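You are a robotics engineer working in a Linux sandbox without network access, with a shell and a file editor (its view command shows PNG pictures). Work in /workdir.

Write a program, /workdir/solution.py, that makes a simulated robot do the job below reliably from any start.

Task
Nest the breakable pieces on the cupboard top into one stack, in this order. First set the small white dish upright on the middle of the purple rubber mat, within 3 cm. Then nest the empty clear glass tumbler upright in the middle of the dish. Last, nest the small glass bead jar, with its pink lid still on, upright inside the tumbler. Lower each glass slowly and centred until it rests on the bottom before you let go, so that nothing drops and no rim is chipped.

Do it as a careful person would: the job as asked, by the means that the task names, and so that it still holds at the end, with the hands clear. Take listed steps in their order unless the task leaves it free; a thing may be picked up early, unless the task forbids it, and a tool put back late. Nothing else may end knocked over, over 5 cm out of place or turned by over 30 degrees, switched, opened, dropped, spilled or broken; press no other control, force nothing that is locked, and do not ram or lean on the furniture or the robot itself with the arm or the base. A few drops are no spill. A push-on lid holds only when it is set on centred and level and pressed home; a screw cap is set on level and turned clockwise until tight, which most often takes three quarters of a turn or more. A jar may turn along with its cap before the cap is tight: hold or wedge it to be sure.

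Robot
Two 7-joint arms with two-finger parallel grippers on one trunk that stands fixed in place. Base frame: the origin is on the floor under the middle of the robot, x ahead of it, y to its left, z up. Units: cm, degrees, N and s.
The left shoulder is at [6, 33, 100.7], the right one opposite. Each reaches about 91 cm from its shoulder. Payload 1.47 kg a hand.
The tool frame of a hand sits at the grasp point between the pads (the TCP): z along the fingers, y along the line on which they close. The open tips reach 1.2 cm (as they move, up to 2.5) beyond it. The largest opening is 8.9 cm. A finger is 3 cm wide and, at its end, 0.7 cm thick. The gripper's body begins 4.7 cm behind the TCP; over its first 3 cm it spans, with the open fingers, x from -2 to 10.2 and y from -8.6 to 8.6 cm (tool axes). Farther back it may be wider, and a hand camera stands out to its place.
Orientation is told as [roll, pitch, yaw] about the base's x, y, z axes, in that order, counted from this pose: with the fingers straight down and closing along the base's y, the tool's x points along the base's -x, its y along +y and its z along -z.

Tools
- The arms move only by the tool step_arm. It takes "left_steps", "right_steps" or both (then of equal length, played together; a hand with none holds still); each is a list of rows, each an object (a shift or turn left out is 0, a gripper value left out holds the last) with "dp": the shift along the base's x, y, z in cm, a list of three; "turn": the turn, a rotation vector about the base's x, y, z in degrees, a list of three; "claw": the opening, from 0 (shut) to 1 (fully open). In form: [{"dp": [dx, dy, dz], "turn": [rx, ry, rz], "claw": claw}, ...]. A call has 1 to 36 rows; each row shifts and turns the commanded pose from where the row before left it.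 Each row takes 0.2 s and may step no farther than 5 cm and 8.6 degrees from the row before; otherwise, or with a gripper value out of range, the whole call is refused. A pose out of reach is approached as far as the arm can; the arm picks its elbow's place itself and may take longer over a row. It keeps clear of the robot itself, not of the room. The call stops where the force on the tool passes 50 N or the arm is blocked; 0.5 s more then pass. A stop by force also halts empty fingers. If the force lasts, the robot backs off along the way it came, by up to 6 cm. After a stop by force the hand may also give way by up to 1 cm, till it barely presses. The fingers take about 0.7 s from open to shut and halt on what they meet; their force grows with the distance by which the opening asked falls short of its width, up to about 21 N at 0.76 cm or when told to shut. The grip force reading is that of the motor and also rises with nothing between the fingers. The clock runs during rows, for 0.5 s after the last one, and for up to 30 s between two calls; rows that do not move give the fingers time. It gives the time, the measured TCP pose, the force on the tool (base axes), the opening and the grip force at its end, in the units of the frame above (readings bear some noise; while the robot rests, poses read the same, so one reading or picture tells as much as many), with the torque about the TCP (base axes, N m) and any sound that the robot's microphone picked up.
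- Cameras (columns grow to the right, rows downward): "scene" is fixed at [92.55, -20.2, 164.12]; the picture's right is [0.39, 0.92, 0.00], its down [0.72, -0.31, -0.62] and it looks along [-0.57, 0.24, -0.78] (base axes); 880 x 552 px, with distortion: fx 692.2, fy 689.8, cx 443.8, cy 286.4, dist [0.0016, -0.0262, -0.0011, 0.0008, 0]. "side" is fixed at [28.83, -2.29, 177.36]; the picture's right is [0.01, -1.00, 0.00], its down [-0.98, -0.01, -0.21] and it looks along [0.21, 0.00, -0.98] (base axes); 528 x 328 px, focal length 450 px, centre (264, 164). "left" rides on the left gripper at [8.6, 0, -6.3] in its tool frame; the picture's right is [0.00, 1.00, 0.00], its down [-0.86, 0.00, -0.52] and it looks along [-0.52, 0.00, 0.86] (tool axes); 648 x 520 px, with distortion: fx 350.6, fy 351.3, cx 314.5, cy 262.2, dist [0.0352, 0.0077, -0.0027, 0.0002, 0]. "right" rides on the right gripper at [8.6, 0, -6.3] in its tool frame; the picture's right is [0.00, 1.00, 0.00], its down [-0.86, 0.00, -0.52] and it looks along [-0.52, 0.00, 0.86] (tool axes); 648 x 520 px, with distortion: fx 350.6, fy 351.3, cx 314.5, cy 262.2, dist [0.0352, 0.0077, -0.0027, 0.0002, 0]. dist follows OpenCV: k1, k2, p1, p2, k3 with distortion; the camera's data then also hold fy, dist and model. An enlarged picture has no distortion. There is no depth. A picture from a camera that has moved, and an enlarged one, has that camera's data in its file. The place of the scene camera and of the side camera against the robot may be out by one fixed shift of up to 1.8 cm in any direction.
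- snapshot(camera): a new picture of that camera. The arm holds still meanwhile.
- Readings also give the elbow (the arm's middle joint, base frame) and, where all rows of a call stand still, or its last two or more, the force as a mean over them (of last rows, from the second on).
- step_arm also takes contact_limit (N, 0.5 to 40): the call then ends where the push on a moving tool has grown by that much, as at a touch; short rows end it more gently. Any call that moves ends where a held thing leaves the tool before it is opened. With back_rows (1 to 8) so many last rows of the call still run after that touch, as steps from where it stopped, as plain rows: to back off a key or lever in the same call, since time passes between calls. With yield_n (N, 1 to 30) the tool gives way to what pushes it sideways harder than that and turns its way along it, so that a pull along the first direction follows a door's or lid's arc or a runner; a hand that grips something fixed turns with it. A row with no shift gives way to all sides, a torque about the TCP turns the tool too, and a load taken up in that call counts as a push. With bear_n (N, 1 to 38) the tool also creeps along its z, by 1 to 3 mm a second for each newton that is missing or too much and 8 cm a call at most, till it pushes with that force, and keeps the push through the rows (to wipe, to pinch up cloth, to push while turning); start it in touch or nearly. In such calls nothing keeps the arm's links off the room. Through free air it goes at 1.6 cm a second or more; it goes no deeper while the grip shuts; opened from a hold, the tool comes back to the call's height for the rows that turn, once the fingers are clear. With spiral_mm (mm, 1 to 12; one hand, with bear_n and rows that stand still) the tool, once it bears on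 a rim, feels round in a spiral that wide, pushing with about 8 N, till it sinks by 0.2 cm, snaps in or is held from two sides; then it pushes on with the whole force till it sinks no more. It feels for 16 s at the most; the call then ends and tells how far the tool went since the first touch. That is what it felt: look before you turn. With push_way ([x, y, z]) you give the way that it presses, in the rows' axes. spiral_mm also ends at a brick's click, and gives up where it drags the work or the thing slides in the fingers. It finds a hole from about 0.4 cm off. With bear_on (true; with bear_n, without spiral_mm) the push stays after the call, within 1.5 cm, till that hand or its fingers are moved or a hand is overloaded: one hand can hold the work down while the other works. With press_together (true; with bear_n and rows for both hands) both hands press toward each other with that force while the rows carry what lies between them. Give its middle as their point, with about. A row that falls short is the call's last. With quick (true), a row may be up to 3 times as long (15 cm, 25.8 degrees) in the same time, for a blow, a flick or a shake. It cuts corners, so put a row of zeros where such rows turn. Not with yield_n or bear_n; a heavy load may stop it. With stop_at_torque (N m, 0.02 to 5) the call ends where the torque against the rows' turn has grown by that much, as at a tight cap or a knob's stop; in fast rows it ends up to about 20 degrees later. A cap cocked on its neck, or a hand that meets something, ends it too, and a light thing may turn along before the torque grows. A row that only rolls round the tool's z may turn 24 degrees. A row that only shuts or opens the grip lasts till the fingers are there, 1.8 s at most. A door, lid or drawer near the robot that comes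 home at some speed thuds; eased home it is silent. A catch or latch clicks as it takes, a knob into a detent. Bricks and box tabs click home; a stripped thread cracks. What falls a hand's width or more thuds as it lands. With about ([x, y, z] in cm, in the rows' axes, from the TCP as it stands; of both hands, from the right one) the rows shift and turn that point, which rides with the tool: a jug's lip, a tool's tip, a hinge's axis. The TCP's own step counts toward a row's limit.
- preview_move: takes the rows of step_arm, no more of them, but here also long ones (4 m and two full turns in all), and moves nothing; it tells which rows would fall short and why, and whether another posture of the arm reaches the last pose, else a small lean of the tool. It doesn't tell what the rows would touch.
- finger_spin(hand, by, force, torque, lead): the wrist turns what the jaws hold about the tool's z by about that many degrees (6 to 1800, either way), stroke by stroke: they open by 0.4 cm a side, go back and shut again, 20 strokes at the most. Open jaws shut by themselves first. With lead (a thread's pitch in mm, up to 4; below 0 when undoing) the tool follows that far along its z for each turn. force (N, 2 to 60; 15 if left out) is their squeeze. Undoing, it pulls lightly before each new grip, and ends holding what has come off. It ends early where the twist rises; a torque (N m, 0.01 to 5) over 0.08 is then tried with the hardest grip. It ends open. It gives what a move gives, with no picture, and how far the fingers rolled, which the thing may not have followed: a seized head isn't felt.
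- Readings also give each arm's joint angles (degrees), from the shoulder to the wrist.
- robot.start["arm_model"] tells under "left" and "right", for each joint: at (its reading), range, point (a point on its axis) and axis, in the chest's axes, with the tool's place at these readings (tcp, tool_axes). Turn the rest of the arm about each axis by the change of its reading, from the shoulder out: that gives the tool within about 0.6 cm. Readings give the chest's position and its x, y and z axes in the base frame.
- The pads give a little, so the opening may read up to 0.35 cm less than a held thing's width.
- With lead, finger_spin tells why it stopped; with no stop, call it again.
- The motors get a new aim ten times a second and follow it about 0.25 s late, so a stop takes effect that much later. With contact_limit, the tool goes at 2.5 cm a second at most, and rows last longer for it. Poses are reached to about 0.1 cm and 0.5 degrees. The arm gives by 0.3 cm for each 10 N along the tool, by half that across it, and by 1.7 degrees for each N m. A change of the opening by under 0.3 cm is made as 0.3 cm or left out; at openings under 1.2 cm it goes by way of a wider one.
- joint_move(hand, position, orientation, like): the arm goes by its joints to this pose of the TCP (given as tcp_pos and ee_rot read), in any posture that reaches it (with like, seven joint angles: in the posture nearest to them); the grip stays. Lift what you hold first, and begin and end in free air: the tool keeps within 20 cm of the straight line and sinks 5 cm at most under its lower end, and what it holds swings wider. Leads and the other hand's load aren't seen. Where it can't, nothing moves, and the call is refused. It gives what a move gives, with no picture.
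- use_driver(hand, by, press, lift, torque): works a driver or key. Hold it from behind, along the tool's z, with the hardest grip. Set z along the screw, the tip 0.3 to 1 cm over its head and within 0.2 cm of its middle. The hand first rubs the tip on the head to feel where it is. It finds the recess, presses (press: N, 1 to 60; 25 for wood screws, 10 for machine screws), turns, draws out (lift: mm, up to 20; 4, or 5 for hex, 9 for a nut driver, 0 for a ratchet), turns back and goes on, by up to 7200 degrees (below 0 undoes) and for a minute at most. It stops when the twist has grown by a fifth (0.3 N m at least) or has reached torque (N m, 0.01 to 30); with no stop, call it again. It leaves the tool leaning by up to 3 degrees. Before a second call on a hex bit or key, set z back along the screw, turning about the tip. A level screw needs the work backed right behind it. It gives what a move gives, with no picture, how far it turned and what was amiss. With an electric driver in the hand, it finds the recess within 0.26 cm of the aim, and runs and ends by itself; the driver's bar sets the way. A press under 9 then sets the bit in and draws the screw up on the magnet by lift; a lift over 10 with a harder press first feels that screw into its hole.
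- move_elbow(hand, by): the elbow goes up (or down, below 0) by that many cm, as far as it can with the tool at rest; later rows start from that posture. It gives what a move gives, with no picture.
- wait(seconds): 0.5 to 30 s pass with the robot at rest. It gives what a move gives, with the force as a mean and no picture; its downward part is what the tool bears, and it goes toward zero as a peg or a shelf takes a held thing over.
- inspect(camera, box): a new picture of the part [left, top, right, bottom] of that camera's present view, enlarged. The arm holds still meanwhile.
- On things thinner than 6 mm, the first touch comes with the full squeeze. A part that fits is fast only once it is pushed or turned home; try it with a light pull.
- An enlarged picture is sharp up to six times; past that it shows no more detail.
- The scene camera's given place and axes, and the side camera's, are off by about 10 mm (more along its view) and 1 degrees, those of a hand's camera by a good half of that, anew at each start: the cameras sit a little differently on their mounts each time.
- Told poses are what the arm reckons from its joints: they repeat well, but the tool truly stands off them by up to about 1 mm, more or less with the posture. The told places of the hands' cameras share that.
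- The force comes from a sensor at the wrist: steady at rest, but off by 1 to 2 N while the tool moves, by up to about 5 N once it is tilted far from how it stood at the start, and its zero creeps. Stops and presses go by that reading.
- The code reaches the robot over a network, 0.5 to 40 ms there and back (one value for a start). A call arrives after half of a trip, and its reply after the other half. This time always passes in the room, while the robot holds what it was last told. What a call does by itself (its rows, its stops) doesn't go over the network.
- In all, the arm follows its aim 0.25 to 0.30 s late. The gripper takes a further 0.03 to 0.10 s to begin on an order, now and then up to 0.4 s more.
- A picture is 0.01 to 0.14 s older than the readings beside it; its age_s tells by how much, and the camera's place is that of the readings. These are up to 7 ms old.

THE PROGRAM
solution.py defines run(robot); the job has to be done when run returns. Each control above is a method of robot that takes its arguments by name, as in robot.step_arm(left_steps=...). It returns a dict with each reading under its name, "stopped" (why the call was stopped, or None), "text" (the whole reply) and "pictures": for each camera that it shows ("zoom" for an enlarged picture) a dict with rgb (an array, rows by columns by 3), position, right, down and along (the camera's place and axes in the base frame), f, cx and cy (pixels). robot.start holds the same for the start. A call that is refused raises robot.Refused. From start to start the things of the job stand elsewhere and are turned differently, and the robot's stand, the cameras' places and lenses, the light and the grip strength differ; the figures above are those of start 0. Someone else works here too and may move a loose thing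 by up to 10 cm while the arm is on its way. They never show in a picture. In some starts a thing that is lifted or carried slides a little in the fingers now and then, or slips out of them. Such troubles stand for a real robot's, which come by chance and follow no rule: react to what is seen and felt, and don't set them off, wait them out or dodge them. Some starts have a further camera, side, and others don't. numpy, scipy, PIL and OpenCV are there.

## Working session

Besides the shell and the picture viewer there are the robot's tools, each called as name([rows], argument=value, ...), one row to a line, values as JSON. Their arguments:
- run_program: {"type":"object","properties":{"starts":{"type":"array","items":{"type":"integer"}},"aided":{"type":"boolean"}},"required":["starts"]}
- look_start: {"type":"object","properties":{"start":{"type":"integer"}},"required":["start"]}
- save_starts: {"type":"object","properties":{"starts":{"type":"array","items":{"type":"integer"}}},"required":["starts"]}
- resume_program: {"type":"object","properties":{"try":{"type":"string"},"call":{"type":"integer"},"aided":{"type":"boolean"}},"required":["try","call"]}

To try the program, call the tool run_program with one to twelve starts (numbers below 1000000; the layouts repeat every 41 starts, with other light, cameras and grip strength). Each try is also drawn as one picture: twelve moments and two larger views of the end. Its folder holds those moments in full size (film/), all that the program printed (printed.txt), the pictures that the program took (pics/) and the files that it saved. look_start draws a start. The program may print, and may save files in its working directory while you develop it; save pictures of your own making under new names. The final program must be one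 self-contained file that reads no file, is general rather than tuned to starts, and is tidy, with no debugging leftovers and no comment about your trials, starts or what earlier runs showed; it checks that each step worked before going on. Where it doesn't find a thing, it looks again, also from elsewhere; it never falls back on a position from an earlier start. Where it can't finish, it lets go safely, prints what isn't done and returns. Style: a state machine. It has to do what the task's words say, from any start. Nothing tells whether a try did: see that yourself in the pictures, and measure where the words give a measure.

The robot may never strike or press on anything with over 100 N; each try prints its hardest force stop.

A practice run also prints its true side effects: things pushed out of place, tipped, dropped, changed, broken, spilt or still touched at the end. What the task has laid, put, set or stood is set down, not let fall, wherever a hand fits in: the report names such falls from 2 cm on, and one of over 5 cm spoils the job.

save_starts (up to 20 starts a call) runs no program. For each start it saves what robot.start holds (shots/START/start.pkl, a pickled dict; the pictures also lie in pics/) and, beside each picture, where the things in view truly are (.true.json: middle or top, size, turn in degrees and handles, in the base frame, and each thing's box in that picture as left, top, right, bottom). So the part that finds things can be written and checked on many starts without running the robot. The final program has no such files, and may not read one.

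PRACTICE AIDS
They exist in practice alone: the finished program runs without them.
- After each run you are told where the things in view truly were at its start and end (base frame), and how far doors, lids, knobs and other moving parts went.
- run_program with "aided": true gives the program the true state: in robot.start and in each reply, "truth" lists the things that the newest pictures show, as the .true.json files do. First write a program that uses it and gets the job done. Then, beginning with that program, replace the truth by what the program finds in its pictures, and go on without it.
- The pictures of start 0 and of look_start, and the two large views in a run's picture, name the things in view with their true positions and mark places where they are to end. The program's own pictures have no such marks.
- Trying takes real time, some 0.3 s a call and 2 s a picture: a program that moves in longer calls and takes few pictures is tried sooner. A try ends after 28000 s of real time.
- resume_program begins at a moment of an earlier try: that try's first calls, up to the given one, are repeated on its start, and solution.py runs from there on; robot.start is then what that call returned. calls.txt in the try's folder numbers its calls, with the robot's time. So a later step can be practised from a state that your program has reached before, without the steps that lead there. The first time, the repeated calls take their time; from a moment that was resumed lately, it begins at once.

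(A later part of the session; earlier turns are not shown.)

```bash
cd /workdir; ls; wc -l dev/src/*; cat dev/build.sh; cat dev/src/a_head.py dev/src/b_view.py
```

```text
dev
pics
runs
shots
solution.py
start0
  150 dev/src/a_head.py
  239 dev/src/b_view.py
  170 dev/src/c_ring.py
  134 dev/src/d_arm.py
  351 dev/src/e_hand.py
   68 dev/src/f_grasp.py
  353 dev/src/g_job.py
 1465 total
#!/bin/bash
cd /workdir; cat dev/src/[a-z]_*.py > solution.py; [ "$1" = debug ] && cat dev/debug.py >> solution.py; python -m py_compile solution.py; rm -rf __pycache__; wc -l solution.py
"""Nest a dish, a tumbler and a bead jar into one stack on the purple mat.

A state machine (class Job) drives the work.  The hand cameras are first
calibrated on the mat.  Each piece is then found by its round rim, taken with a
grasp that is planned for reach and clearance, checked in the fingers, centred
over what lies below it and lowered until its weight has left the hand.
Lengths are in cm, angles in degrees unless a name says otherwise.
"""
from copy import copy
from dataclasses import dataclass
from functools import cached_property
from itertools import product

import cv2
import numpy as np
from scipy import ndimage
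from scipy.optimize import least_squares
from scipy.spatial.transform import Rotation

UP = np.array([0.0, 0.0, 1.0])
TOOL_DOWN = np.diag([-1.0, 1.0, -1.0])

CUPBOARD_HEIGHT = 82.0
CUPBOARD_DEPTH = 50.0
MAT_HALF = np.array([11.3, 7.6])
MAT_HEIGHT = CUPBOARD_HEIGHT + 0.15


@dataclass(frozen=True)
class Kind:
    """Shape of a round, upright thing."""
    name: str
    radius: float        # at its widest
    height: float
    circles: tuple       # (radius, depth under the top) of the circles that outline its top part
    floor: float = 0.0   # how far above its foot the next piece rests in it
    weight: float = 0.0  # N
    grip: float = 0.0    # opening of the fingers that hold it
    gape: float = 0.0    # opening of the fingers that go round it
    shows_through: tuple = ()   # further circles that show through its wall

    @property
    def ring(self):
        return self.circles[0][0]


DISH = Kind("dish", 5.55, 3.55, ((5.5, 0.0),), floor=1.1, weight=1.5, grip=0.66, gape=3.0)
TUMBLER = Kind("tumbler", 4.0, 9.25, ((3.89, 0.0),), floor=1.2, weight=2.9, grip=7.88, gape=8.89, shows_through=((3.3, 8.2),))
JAR = Kind("jar", 3.0, 9.65, ((2.44, 0.0), (2.5, 1.8)), weight=1.3, grip=5.03, gape=7.0)
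BOTTLE = Kind("bottle", 3.6, 21.8, ((1.5, 0.0), (1.5, 1.5)))
PIECES = (DISH, TUMBLER, JAR)
BELOW = {TUMBLER: DISH, JAR: TUMBLER}


# ---------------------------------------------------------------- geometry

def unit(vector):
    return vector / np.linalg.norm(vector, axis=-1, keepdims=True)


def turn(rotation_vector):
    """Rotation matrices from rotation vectors in radians."""
    return Rotation.from_rotvec(rotation_vector).as_matrix()


def turn_between(first, second):
    """Rotation vectors in radians that take the first axes to the second."""
    return Rotation.from_matrix(second @ np.swapaxes(first, -1, -2)).as_rotvec()


def heading(angle):
    """Level unit vectors at the given angles from the base's x."""
    angle = np.radians(angle)
    return np.stack([np.cos(angle), np.sin(angle), np.zeros_like(angle)], axis=-1)


def bearing(vector):
    return np.degrees(np.arctan2(vector[..., 1], vector[..., 0]))


def tool_axes(azimuth, lean, roll=0.0):
    """Fingers that lean from straight down toward an azimuth; at roll 0 the camera rides on top."""
    angles = np.stack(np.broadcast_arrays(azimuth, np.negative(lean), np.add(roll, 180.0)), axis=-1)
    return Rotation.from_euler("ZYZ", angles, degrees=True).as_matrix() @ TOOL_DOWN


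def spins(step):
    """Turns about the vertical, all round."""
    return turn(np.radians(np.arange(0.0, 360.0, step))[:, None] * UP)


def righted(axes, load):
    """The tool axes nearest to these with which a load stands upright."""
    return Rotation.align_vectors(UP, axes @ load.axis)[0].as_matrix() @ axes


def combinations(*values):
    """One array for each list of values, together running through all combinations."""
    return np.array(list(product(*values)), dtype=float).T


def ring_spokes(axis, count):
    """Evenly spaced unit vectors at right angles to an axis that does not run along y."""
    first = unit(np.cross(axis, [0.0, 1.0, 0.0]))
    angles = np.linspace(0.0, 2 * np.pi, count, endpoint=False)[:, None]
    return np.cos(angles) * first + np.sin(angles) * np.cross(axis, first)


@dataclass
class Thing:
    """A round thing, placed by the middle of its top and its upward axis."""
    kind: Kind
    top: np.ndarray
    axis: np.ndarray

    @property
    def foot(self):
        return self.top - self.kind.height * self.axis

    @property
    def tilt(self):
        return np.degrees(np.arccos(np.clip(self.axis[2], -1.0, 1.0)))

    @property
    def rim(self):
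        return self.top + self.kind.ring * ring_spokes(self.axis, 16)

    def apart(self, place):
        """The level distance from the middle of its top to a place."""
        return np.linalg.norm(self.top[:2] - place[:2])

    def moved(self, position, axes):
        """The thing, given in a frame, as seen from where that frame has this pose."""
        return Thing(self.kind, position + axes @ self.top, axes @ self.axis)

    def within(self, position, axes):
        """The thing in the frame that has this pose."""
        return Thing(self.kind, (self.top - position) @ axes, self.axis @ axes)


def standing(kind, place, height):
    """An upright thing whose foot is at this place and height."""
    return Thing(kind, np.array([place[0], place[1], height + kind.height]), UP)


def nested(kind, base):
    """A thing that stands in the middle of another."""
    return standing(kind, base.top, base.foot[2] + base.kind.floor)


# ---------------------------------------------------------------- pictures

class View:
    """A picture with its camera; mount corrects the camera's told turn and place."""

    def __init__(self, picture, mount=np.zeros(6)):
        self.picture = picture
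        told = Rotation.from_matrix(np.array([picture[k] for k in ("right", "down", "along")]).T).as_matrix()
        self.axes = told @ turn(mount[:3])
        self.position = np.asarray(picture["position"], float) + told @ mount[3:]
        self.focal = np.array([picture["f"], picture.get("fy", picture["f"])], float)
        self.centre = np.array([picture["cx"], picture["cy"]], float) - 0.5
        self.dist = np.asarray(picture.get("dist", np.zeros(5)), float)
        self.size = np.array(picture["rgb"].shape[1::-1])

    def within(self, position, axes):
        """The view in the frame that has this pose."""
        view = copy(self)
        view.position, view.axes = (self.position - position) @ axes, axes.T @ self.axes
        return view

    def project(self, points):
        """Pixels of points; points that are out of sight land far outside the picture."""
        local = (points - self.position) @ self.axes
        depth = np.maximum(local[..., 2], 1e-3)
        x, y = local[..., 0] / depth, local[..., 1] / depth
        k1, k2, p1, p2, k3 = self.dist
        r2 = np.minimum(x * x + y * y, 2.0)
        gain = 1 + r2 * (k1 + r2 * (k2 + r2 * k3))
        bent = np.stack([x * gain + 2 * p1 * x * y + p2 * (r2 + 2 * x * x),
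                         y * gain + 2 * p2 * x * y + p1 * (r2 + 2 * y * y)], axis=-1)
        return np.where(r2[..., None] < 2.0, bent * self.focal + self.centre, -1e3)

    def inside(self, pixels, border=3):
        return np.all((pixels >= border) & (pixels < self.size - 1 - border), axis=-1)

    def local_rays(self, pixels):
        """Rays through pixels, in the camera's own axes."""
        bent = ((pixels - self.centre) / self.focal).reshape(-1, 1, 2)
        flat = cv2.undistortPoints(bent, np.eye(3), self.dist).reshape(-1, 2)
        return np.column_stack([flat, np.ones(len(flat))])

    def on_level(self, local_rays, height):
        """Where rays meet a level plane."""
        rays = local_rays @ self.axes.T
        return self.position + rays * ((height - self.position[2]) / np.minimum(rays[:, 2:], -1e-3))

    def sample(self, image, points):
        """Values of an image at a 2-D array of points, and which of them are in the picture."""
        pixels = self.project(points).astype(np.float32)
        return cv2.remap(image, pixels, None, cv2.INTER_LINEAR, borderMode=cv2.BORDER_REPLICATE), self.inside(pixels)

    def pixel_size(self, point):
        return np.linalg.norm(point - self.position) / self.focal[0]

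    @cached_property
    def logs(self):
        """Logarithms of the colour channels, counted from the picture's white."""
        logs = np.log(cv2.GaussianBlur(self.picture["rgb"].astype(np.float32), (0, 0), 0.7) + 8.0)
        coarse = logs[::4, ::4].reshape(-1, 3)
        level = coarse.mean(axis=1)
        bright = coarse[(level >= np.percentile(level, 60)) & (np.ptp(coarse, axis=1) < 0.35)]
        return logs - np.median(bright if len(bright) else coarse, axis=0)

    @cached_property
    def burnt(self):
        """From 0 to 1, how near each colour channel is to being overexposed."""
        return np.clip((cv2.GaussianBlur(self.picture["rgb"].astype(np.float32), (0, 0), 0.7) - 245.0) / 7.0, 0, 1)

    @cached_property
    def shade(self):
        return self.logs.mean(axis=2)

    @cached_property
    def tints(self):
        """Red and blue against green."""
        logs = cv2.GaussianBlur(self.logs, (0, 0), 0.8)
        return logs[..., 0] - logs[..., 1], logs[..., 2] - logs[..., 1]

    @cached_property
    def purple(self):
        red, blue = self.tints
        return (red > 0.14) & (blue > 0.3) & (blue > red + 0.03) & (self.shade > -2.0)

    @cached_property
    def pink(self):
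        """From 0 to 1, how well each pixel matches the jar's lid, which turns pale where its red is overexposed."""
        red, blue = self.tints
        plain = np.clip((red - 0.08) / 0.16, 0, 1) * np.clip((red - blue - 0.04) / 0.08, 0, 1)
        pale = np.clip((red - 0.02) / 0.08, 0, 1) * self.burnt[..., 0] * (1 - self.burnt[..., 1])
        return (np.maximum(plain, pale) * np.clip((blue + 0.06) / 0.06, 0, 1) * (red < 0.8) * (self.shade > -1.9)).astype(np.float32)

    @cached_property
    def yellow(self):
        """From 0 to 1, how well each pixel matches the bottle's cap."""
        red, blue = self.tints
        return (np.clip((-blue - 0.3) / 0.4, 0, 1) * (red > 0.0) * (red < 0.45)).astype(np.float32)


def level_grid(centre, half, cell, height):
    """Points of a level square, indexed by x and y."""
    steps = np.arange(-half, half + cell / 2, cell)
    return np.stack(np.broadcast_arrays(centre[0] + steps[:, None], centre[1] + steps[None, :], height), axis=-1)


# ---------------------------------------------------------------- the mat and the cameras' mounts

def mat_outline(view):
    """Rays, in the camera's axes, to the mat's edge where it lies against the bright cupboard."""
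    mask = cv2.morphologyEx(view.purple.astype(np.uint8), cv2.MORPH_OPEN, np.ones((5, 5), np.uint8))
    contours = cv2.findContours(mask, cv2.RETR_EXTERNAL, cv2.CHAIN_APPROX_NONE)[0]
    contour = max(contours, key=cv2.contourArea, default=None)
    if contour is None or cv2.contourArea(contour) * view.pixel_size(view.position * [1, 1, 0] + MAT_HEIGHT * UP) ** 2 < 25:
        return np.zeros((0, 3))
    pixels = contour[:, 0].astype(float)
    along = unit(np.roll(pixels, -4, axis=0) - np.roll(pixels, 4, axis=0) + 1e-6)
    outward = np.column_stack([-along[:, 1], along[:, 0]])
    steps = np.arange(-5.0, 5.1, 0.5)
    probes = (pixels[:, None] + steps[None, :, None] * outward[:, None]).astype(np.float32)
    green = cv2.remap(np.exp(view.logs[..., 1]), probes, None, cv2.INTER_LINEAR)
    low, high = green[:, :3].mean(axis=1), green[:, -3:].mean(axis=1)
    share = np.clip((green - low[:, None]) / np.maximum(high - low, 1e-3)[:, None], -0.3, 1.3)
    crossing = np.argmax(share > 0.5, axis=1).clip(1)
    before, after = share[np.arange(len(share)), crossing - 1], share[np.arange(len(share)), crossing]
    offset = steps[crossing] - 0.5 * (after - 0.5) / np.maximum(after - before, 1e-3)
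    good = (high > 1.6 * low) & (np.abs(offset) < 3) & view.inside(pixels, 7)
    edge = (pixels + offset[:, None] * outward)[good]
    return view.local_rays(edge[::max(1, len(edge) // 150)]) if len(edge) >= 40 else np.zeros((0, 3))


def mat_distance(points, mat):
    """Signed distance of points from the edge of the mat, which is [x, y, turn]."""
    axes = heading(np.array([mat[2], mat[2] + 90.0]))[:, :2]
    return np.max(np.abs((points[..., :2] - mat[:2]) @ axes.T) - MAT_HALF, axis=-1)


def mat_points(mat):
    """Points of a coarse grid that spans the mat with a margin."""
    shares = combinations((-1.15, 0.0, 1.15), (-1.15, 0.0, 1.15)).T
    return np.append(mat[:2], MAT_HEIGHT) + shares * MAT_HALF @ heading(np.array([mat[2], mat[2] + 90.0]))


def find_mat(view):
    """The mat as [x, y, turn], or None unless enough of its outline shows to fix its middle."""
    rays = mat_outline(view)
    if not len(rays):
        return None
    points = view.on_level(rays, MAT_HEIGHT)[:, :2]
    (x, y), _, angle = cv2.minAreaRect(points.astype(np.float32))
    fits = [least_squares(lambda mat: mat_distance(points, mat), [x, y, angle + quarter], loss="cauchy", f_scale=0.3)
            for quarter in (0.0, 90.0)]
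    mat = min(fits, key=lambda fit: fit.cost).x
    near = points[np.abs(mat_distance(points, mat)) < 0.7] - mat[:2]
    sides = near @ heading(np.array([mat[2], mat[2] + 90.0]))[:, :2].T
    seen = [np.sum(sign * sides[:, k] > MAT_HALF[k] - 0.7) >= 10 for k in (0, 1) for sign in (-1, 1)]
    return mat if sum(seen) >= 3 and len(near) > 0.6 * len(points) else None


def fit_mount(pictures, mat):
    """The mount that makes one hand camera's pictures agree on the mat, and their worst misfit."""
    outlines = [(picture, mat_outline(View(picture))) for picture in pictures]
    outlines = [(picture, rays) for picture, rays in outlines if len(rays)]
    spread = np.array([0.012] * 3 + [0.7] * 3)

    def misfits(values):
        return [mat_distance(View(picture, values[:6]).on_level(rays, MAT_HEIGHT), values[6:]) for picture, rays in outlines]

    values = np.concatenate([np.zeros(6), mat])
    for scale in (1.0, 0.25, 0.08):
        values = least_squares(lambda v: np.concatenate(misfits(v) + [0.3 * scale * v[:6] / spread]), values,
                               x_scale=np.append(spread, [1, 1, 3]), loss="cauchy", f_scale=scale).x
    return values[:6], values[6:], max(np.median(np.abs(misfit)) for misfit in misfits(values))


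# ---------------------------------------------------------------- the cupboard and the wall

EDGE_CELL = 0.3


def level_edges(view, centre):
    """Places and normal directions of the edges in a picture, laid onto the cupboard top."""
    grid = level_grid(centre, 75.0, EDGE_CELL, CUPBOARD_HEIGHT)
    shade, seen = view.sample(view.shade, grid)
    usable = ndimage.binary_erosion(seen & ~view.sample(view.purple.astype(np.uint8), grid)[0].astype(bool), iterations=3)
    lit = ndimage.maximum_filter(shade, 7) > -0.6
    slopes = [ndimage.gaussian_filter(shade, 1.0, order=order) for order in ((0, 1), (1, 0))]
    edges = cv2.Canny(*[np.clip(2000 * slope, -3e4, 3e4).astype(np.int16) for slope in slopes], 8, 20, L2gradient=True)
    keep = (edges > 0) & usable & lit
    return grid[keep], np.degrees(np.arctan2(slopes[0][keep], slopes[1][keep]))


def line_lengths(edges, angle, offsets, width):
    """How long a stretch of edge lies along each line with this normal and these offsets."""
    points, normals = edges
    points = points[np.abs((normals - angle + 90) % 180 - 90) < 12]
    along = np.round(points @ heading(angle + 90.0) / 1.5).astype(int)
    across = np.round((points @ heading(angle) - offsets[0]) / (offsets[1] - offsets[0])).astype(int)
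    keep = (across >= 0) & (across < len(offsets))
    hits = np.zeros((len(offsets), 301), bool)
    hits[across[keep], along[keep].clip(-150, 150) + 150] = True
    return 1.5 * ndimage.maximum_filter1d(hits, width, axis=0).sum(axis=1)


def find_wall(views, mat, shoulders):
    """The wall behind the cupboard as (direction of its normal, offset), by the cupboard's outline."""
    edges = [level_edges(view, mat) for view in views]
    offsets = np.arange(-60.0, 60.1, 0.5)
    depth = round(CUPBOARD_DEPTH / 0.5)
    middle = np.append(mat[:2], 0.0)
    lengths = {}
    for angle in range(180):
        each = [line_lengths((points - middle, normals), float(angle), offsets, 2) for points, normals in edges]
        lengths[angle] = sum(ndimage.maximum_filter1d(np.clip(length - 12.0, 0, 35), 9) for length in each)
        lengths[angle + 180] = lengths[angle][::-1]
    best = (0.0, None)
    for angle, length in lengths.items():
        normal = heading(float(angle))
        nearest = max(np.max((shoulders - middle) @ normal) + 10.0, 5.0)
        allowed = (offsets[depth:] > nearest) & (offsets[depth:] < CUPBOARD_DEPTH - 3.0)
        score = allowed * np.sqrt(length[depth:] * length[:-depth]) + allowed * 0.3 * lengths[(angle + 90) % 360].max()
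        score = ndimage.uniform_filter1d(score, 5)
        if score.max() > best[0]:
            best = (score.max(), (float(angle), offsets[depth:][score.argmax()] + middle @ normal))
    return best[1]


def refine_wall(views, mat, wall):
    """The wall, set onto the dark seam that runs between it and the cupboard top."""
    points, normals = (np.concatenate(parts) for parts in zip(*[level_edges(view, mat) for view in views]))
    points = points[np.abs((normals - wall[0]) % 360 - 180) < 20]
    middle, normal = np.append(mat[:2], 0.0), heading(wall[0])
    pivot = middle + (wall[1] - middle @ normal) * normal
    turns, shifts = combinations(np.arange(-3.0, 3.1, 0.25), np.arange(-3.5, 3.0, 0.1))
    directions = heading(wall[0] + turns)
    offsets = directions @ pivot + shifts
    votes = np.sum(np.abs(points @ directions.T - offsets) < 0.25, axis=0)
    return (wall[0] + turns[votes.argmax()], offsets[votes.argmax()] + 0.25) if votes.max() > 80 else wall
```

```bash
cd /workdir; cat dev/src/c_ring.py
```

```text
# ---------------------------------------------------------------- round things

SEARCH_CELL = 0.2
SPOKES = 96


def ring_hints(view, kind, centre, half):
    """The likeliest places, within a level square, for the top of a thing of this kind that stands on the cupboard."""
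    grid = level_grid(centre, half + kind.ring, SEARCH_CELL, CUPBOARD_HEIGHT + kind.height)
    offsets = level_grid((0, 0), kind.ring + 1.0, SEARCH_CELL, 0.0)
    radius, angle = np.linalg.norm(offsets, axis=-1), np.radians(bearing(offsets))
    shade, seen = view.sample(view.shade, grid)
    if kind in (JAR, BOTTLE):
        disc, rim = radius < kind.ring, (radius > kind.ring + 0.3) & (radius < kind.ring + 1.0)
        colour = view.sample(view.pink if kind is JAR else view.yellow, grid)[0]
        score = cv2.filter2D(colour * seen, -1, disc / disc.sum() - 0.7 * rim / rim.sum())
    else:
        if kind is DISH:
            x, y = (ndimage.gaussian_filter(shade, 0.8, order=order) for order in ((1, 0), (0, 1)))
            wave = -(x + 1j * y) / np.sqrt(x * x + y * y + 0.006 ** 2)
        else:
            xx, xy, yy = (ndimage.gaussian_filter(shade, 1.0, order=order) for order in ((2, 0), (1, 1), (0, 2)))
            wave, angle = xx - yy + 2j * xy, 2 * angle
            wave = wave * (xx + yy > 0) * np.abs(wave) / (np.abs(wave) ** 2 + 0.025 ** 2)
        wave *= ndimage.binary_erosion(seen, iterations=2) & (ndimage.maximum_filter(shade, 5) > -1.2)
        band = np.exp(-0.5 * ((radius - kind.ring - 0.05) / 0.12) ** 2)
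        score = sum(cv2.filter2D(part.astype(np.float32), -1, band * weight / band.sum())
                    for part, weight in ((wave.real, np.cos(angle)), (wave.imag, np.sin(angle))))
    peaks = np.argwhere((score == ndimage.maximum_filter(score, 11)) & (score > 0.12))
    return [grid[i, j] for i, j in sorted(peaks, key=lambda peak: -score[tuple(peak)])[:5]]


def hidden(eye, points, centres, radii):
    """Which points (..., P, 3) lie behind one of the spheres (..., K, 3) as seen from an eye (..., 3)."""
    sight = points - eye[..., None, :]
    length = np.linalg.norm(sight, axis=-1, keepdims=True)
    spheres = centres - eye[..., None, :]
    ahead = (sight / length) @ np.swapaxes(spheres, -1, -2)
    along = np.clip(ahead, 0, length)
    return np.any(np.sum(spheres ** 2, axis=-1)[..., None, :] - 2 * along * ahead + along ** 2 < radii ** 2, axis=-1)


def outline(eye, thing):
    """Spokes round a thing, and for each the radius and the depth of the circle that an eye sees outermost."""
    spokes = ring_spokes(thing.axis, SPOKES)
    circles = np.array(thing.kind.circles)
    above, toward = (eye - thing.top) @ thing.axis, spokes @ (eye - thing.top)
    shrink = above / (above + circles[:, 1])
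    radius, depth = circles[np.argmax(toward[:, None] * (1 - shrink) + shrink * circles[:, 0], axis=1)].T
    return spokes, radius, depth


def edge_response(view, kind, points, blur):
    """How much each point, of rows that run outward across an outline, looks like it; 1 is just enough."""
    def slope(rows):
        return ndimage.gaussian_filter1d(rows, blur, axis=1, order=1) * blur

    shade = view.sample(view.shade, points)[0]
    if kind is DISH:
        darkening = -slope(np.exp(3 * (shade - max(np.percentile(shade, 80), -0.7)))) / 0.012
        return np.where(darkening.max(axis=1, keepdims=True) > 1.0, darkening, -0.5 * darkening)   # a glare may lie behind it
    if kind is TUMBLER:
        shade = ndimage.gaussian_filter1d(shade, 0.7 * blur, axis=1)
        flank = round(3 * blur)
        return (np.minimum(np.roll(shade, flank, axis=1), np.roll(shade, -flank, axis=1)) - shade) / 0.08
    fading = -slope(view.sample(view.pink if kind is JAR else view.yellow, points)[0])
    return (fading + np.abs(slope(shade)) * np.clip(fading / 0.03, 0, 1)) / 0.05


def trace_outline(view, thing, reach, spheres):
    """Marks of a thing's outline within reach of where it is expected, and the share of it that could show.

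    A mark is a ray from the camera, with the radius and the depth of the circle that it belongs to.
    """
    spokes, radius, depth = outline(view.position, thing)
    expected = thing.top + radius[:, None] * spokes - depth[:, None] * thing.axis
    step = 0.5 * view.pixel_size(thing.top)
    blur = max(0.09 / step if thing.kind is TUMBLER else 0.0, 1.6)
    padding = round(3 * blur) + 2
    offsets = step * np.arange(-int(reach / step) - padding, int(reach / step) + padding + 1)
    points = expected[:, None] + offsets[:, None] * spokes[:, None]
    response = edge_response(view, thing.kind, points, blur)
    peak = response[:, padding:-padding].argmax(axis=1) + padding
    before, at, after = (response[np.arange(SPOKES), peak + shift] for shift in (-1, 0, 1))
    found = offsets[peak] + step * np.clip(0.5 * (before - after) / np.minimum(before - 2 * at + after, -1e-9), -1, 1)
    burnt, inside = view.sample(view.burnt, points)
    marked = (at > 1.0) & (at >= before) & (at >= after)
    in_sight = inside.all(axis=1) & ~hidden(view.position, expected, *spheres) & (marked | (burnt.mean(axis=(1, 2)) < 0.9))
    rays = expected + found[:, None] * spokes - view.position
    return [each[marked & in_sight] for each in (rays, radius, depth)], in_sight.mean()


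def forgiving_loss(count):
    """A loss that forgives outliers among the first residuals and keeps the others square."""
    def loss(squares):
        return np.where(np.arange(len(squares)) < count, [np.log1p(squares), 1 / (1 + squares), -1 / (1 + squares) ** 2],
                        [squares, np.ones_like(squares), np.zeros_like(squares)])
    return loss


@dataclass
class Sighting:
    thing: Thing
    support: float    # the share of the outline that bears the fit out
    in_sight: float   # the share of the outline that could

    @property
    def sure(self):
        return self.support >= max(0.3, 0.42 * self.in_sight)


def fit_outline(view, guess, spheres):
    """Shift a standing thing, level, onto its outline in a picture.

    A third fitted value lets a rounded rim look a little wider or narrower than it is.
    """
    pixel, spread = view.pixel_size(guess.top), np.array([3.0, 3.0, 0.03])

    def shifted(values):
        return Thing(guess.kind, guess.top + values * [1, 1, 0], UP)

    def misfit(values, rays, radius, depth):
        centres = shifted(values).top - depth[:, None] * UP - view.position
        return np.linalg.norm(rays * centres[:, 2:] / rays[:, 2:] - centres, axis=1) - radius - values[2]

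    values = np.zeros(3)
    for reach in (0.8, 0.5, 0.3, 0.25):
        marks, in_sight = trace_outline(view, shifted(values), max(reach, 2.0 * pixel), spheres)
        if len(marks[0]) < 12:
            return Sighting(guess, 0.0, in_sight)
        scale = max(0.25 * reach, 0.5 * pixel)
        values = least_squares(lambda v: np.append(misfit(v, *marks), scale * v / spread), values,
                               x_scale=spread, loss=forgiving_loss(len(marks[0])), f_scale=scale).x
    support = np.sum(np.abs(misfit(values, *marks)) < max(0.1, 0.9 * pixel)) / SPOKES
    return Sighting(shifted(values), support, in_sight)


def search(view, kind, centre, half, spheres):
    """The best sighting of a thing of this kind that stands within a square on the cupboard, or None."""
    sightings = [fit_outline(view, Thing(kind, top, UP), spheres) for top in ring_hints(view, kind, centre, half)]
    best = max(sightings, key=lambda sighting: sighting.support, default=None)
    return best if best and best.support >= 0.55 else None


class Likeness:
    """How a held piece looks: its edges along short strips, in the tool frame, that run across its outlines."""

    def __init__(self, view, load, fingers):
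        self.kind = load.kind
        spokes, radius, depth = (each[::2, None] for each in outline(view.position, load))
        circles = [(radius[..., None], depth[..., None]), *load.kind.shows_through]
        middles = [load.top + radius * spokes - depth * load.axis for radius, depth in circles]
        across = 1.5 * np.arange(-10, 11)[:, None] * spokes
        strips = np.concatenate([middle + view.pixel_size(middle.mean(axis=0)) * across for middle in middles])
        by_fingers = hidden(view.position, view.position + 3.0 * (strips[:, 4:-4] - view.position), *fingers)
        self.strips = strips[view.inside(view.project(strips)).all(axis=1) & ~by_fingers.any(axis=1)]
        self.edges = self.edges_at(view, self.strips[None])[0]

    def edges_at(self, view, strips):
        values = view.sample(view.pink if self.kind is JAR else view.shade, strips.reshape(len(strips), -1, 3))[0]
        edges = np.abs(ndimage.gaussian_filter1d(values.reshape(strips.shape[:-1]), 1.2, order=1, mode="nearest"))
        edges -= edges.mean(axis=-1, keepdims=True)
        return edges / np.sqrt(np.sum(edges ** 2, axis=-1, keepdims=True) + 0.02 ** 2)

    def match(self, view, shifts, turns):
        """For each of these motions, how well the piece shows in a picture as if it had made it; 1 is perfect."""
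        strips = shifts[:, None, None] + self.strips @ np.swapaxes(turns, 1, 2)[:, None]
        return np.sum(self.edges_at(view, strips) * self.edges, axis=(1, 2)) / (np.sum(self.edges ** 2) + 1.0)
```

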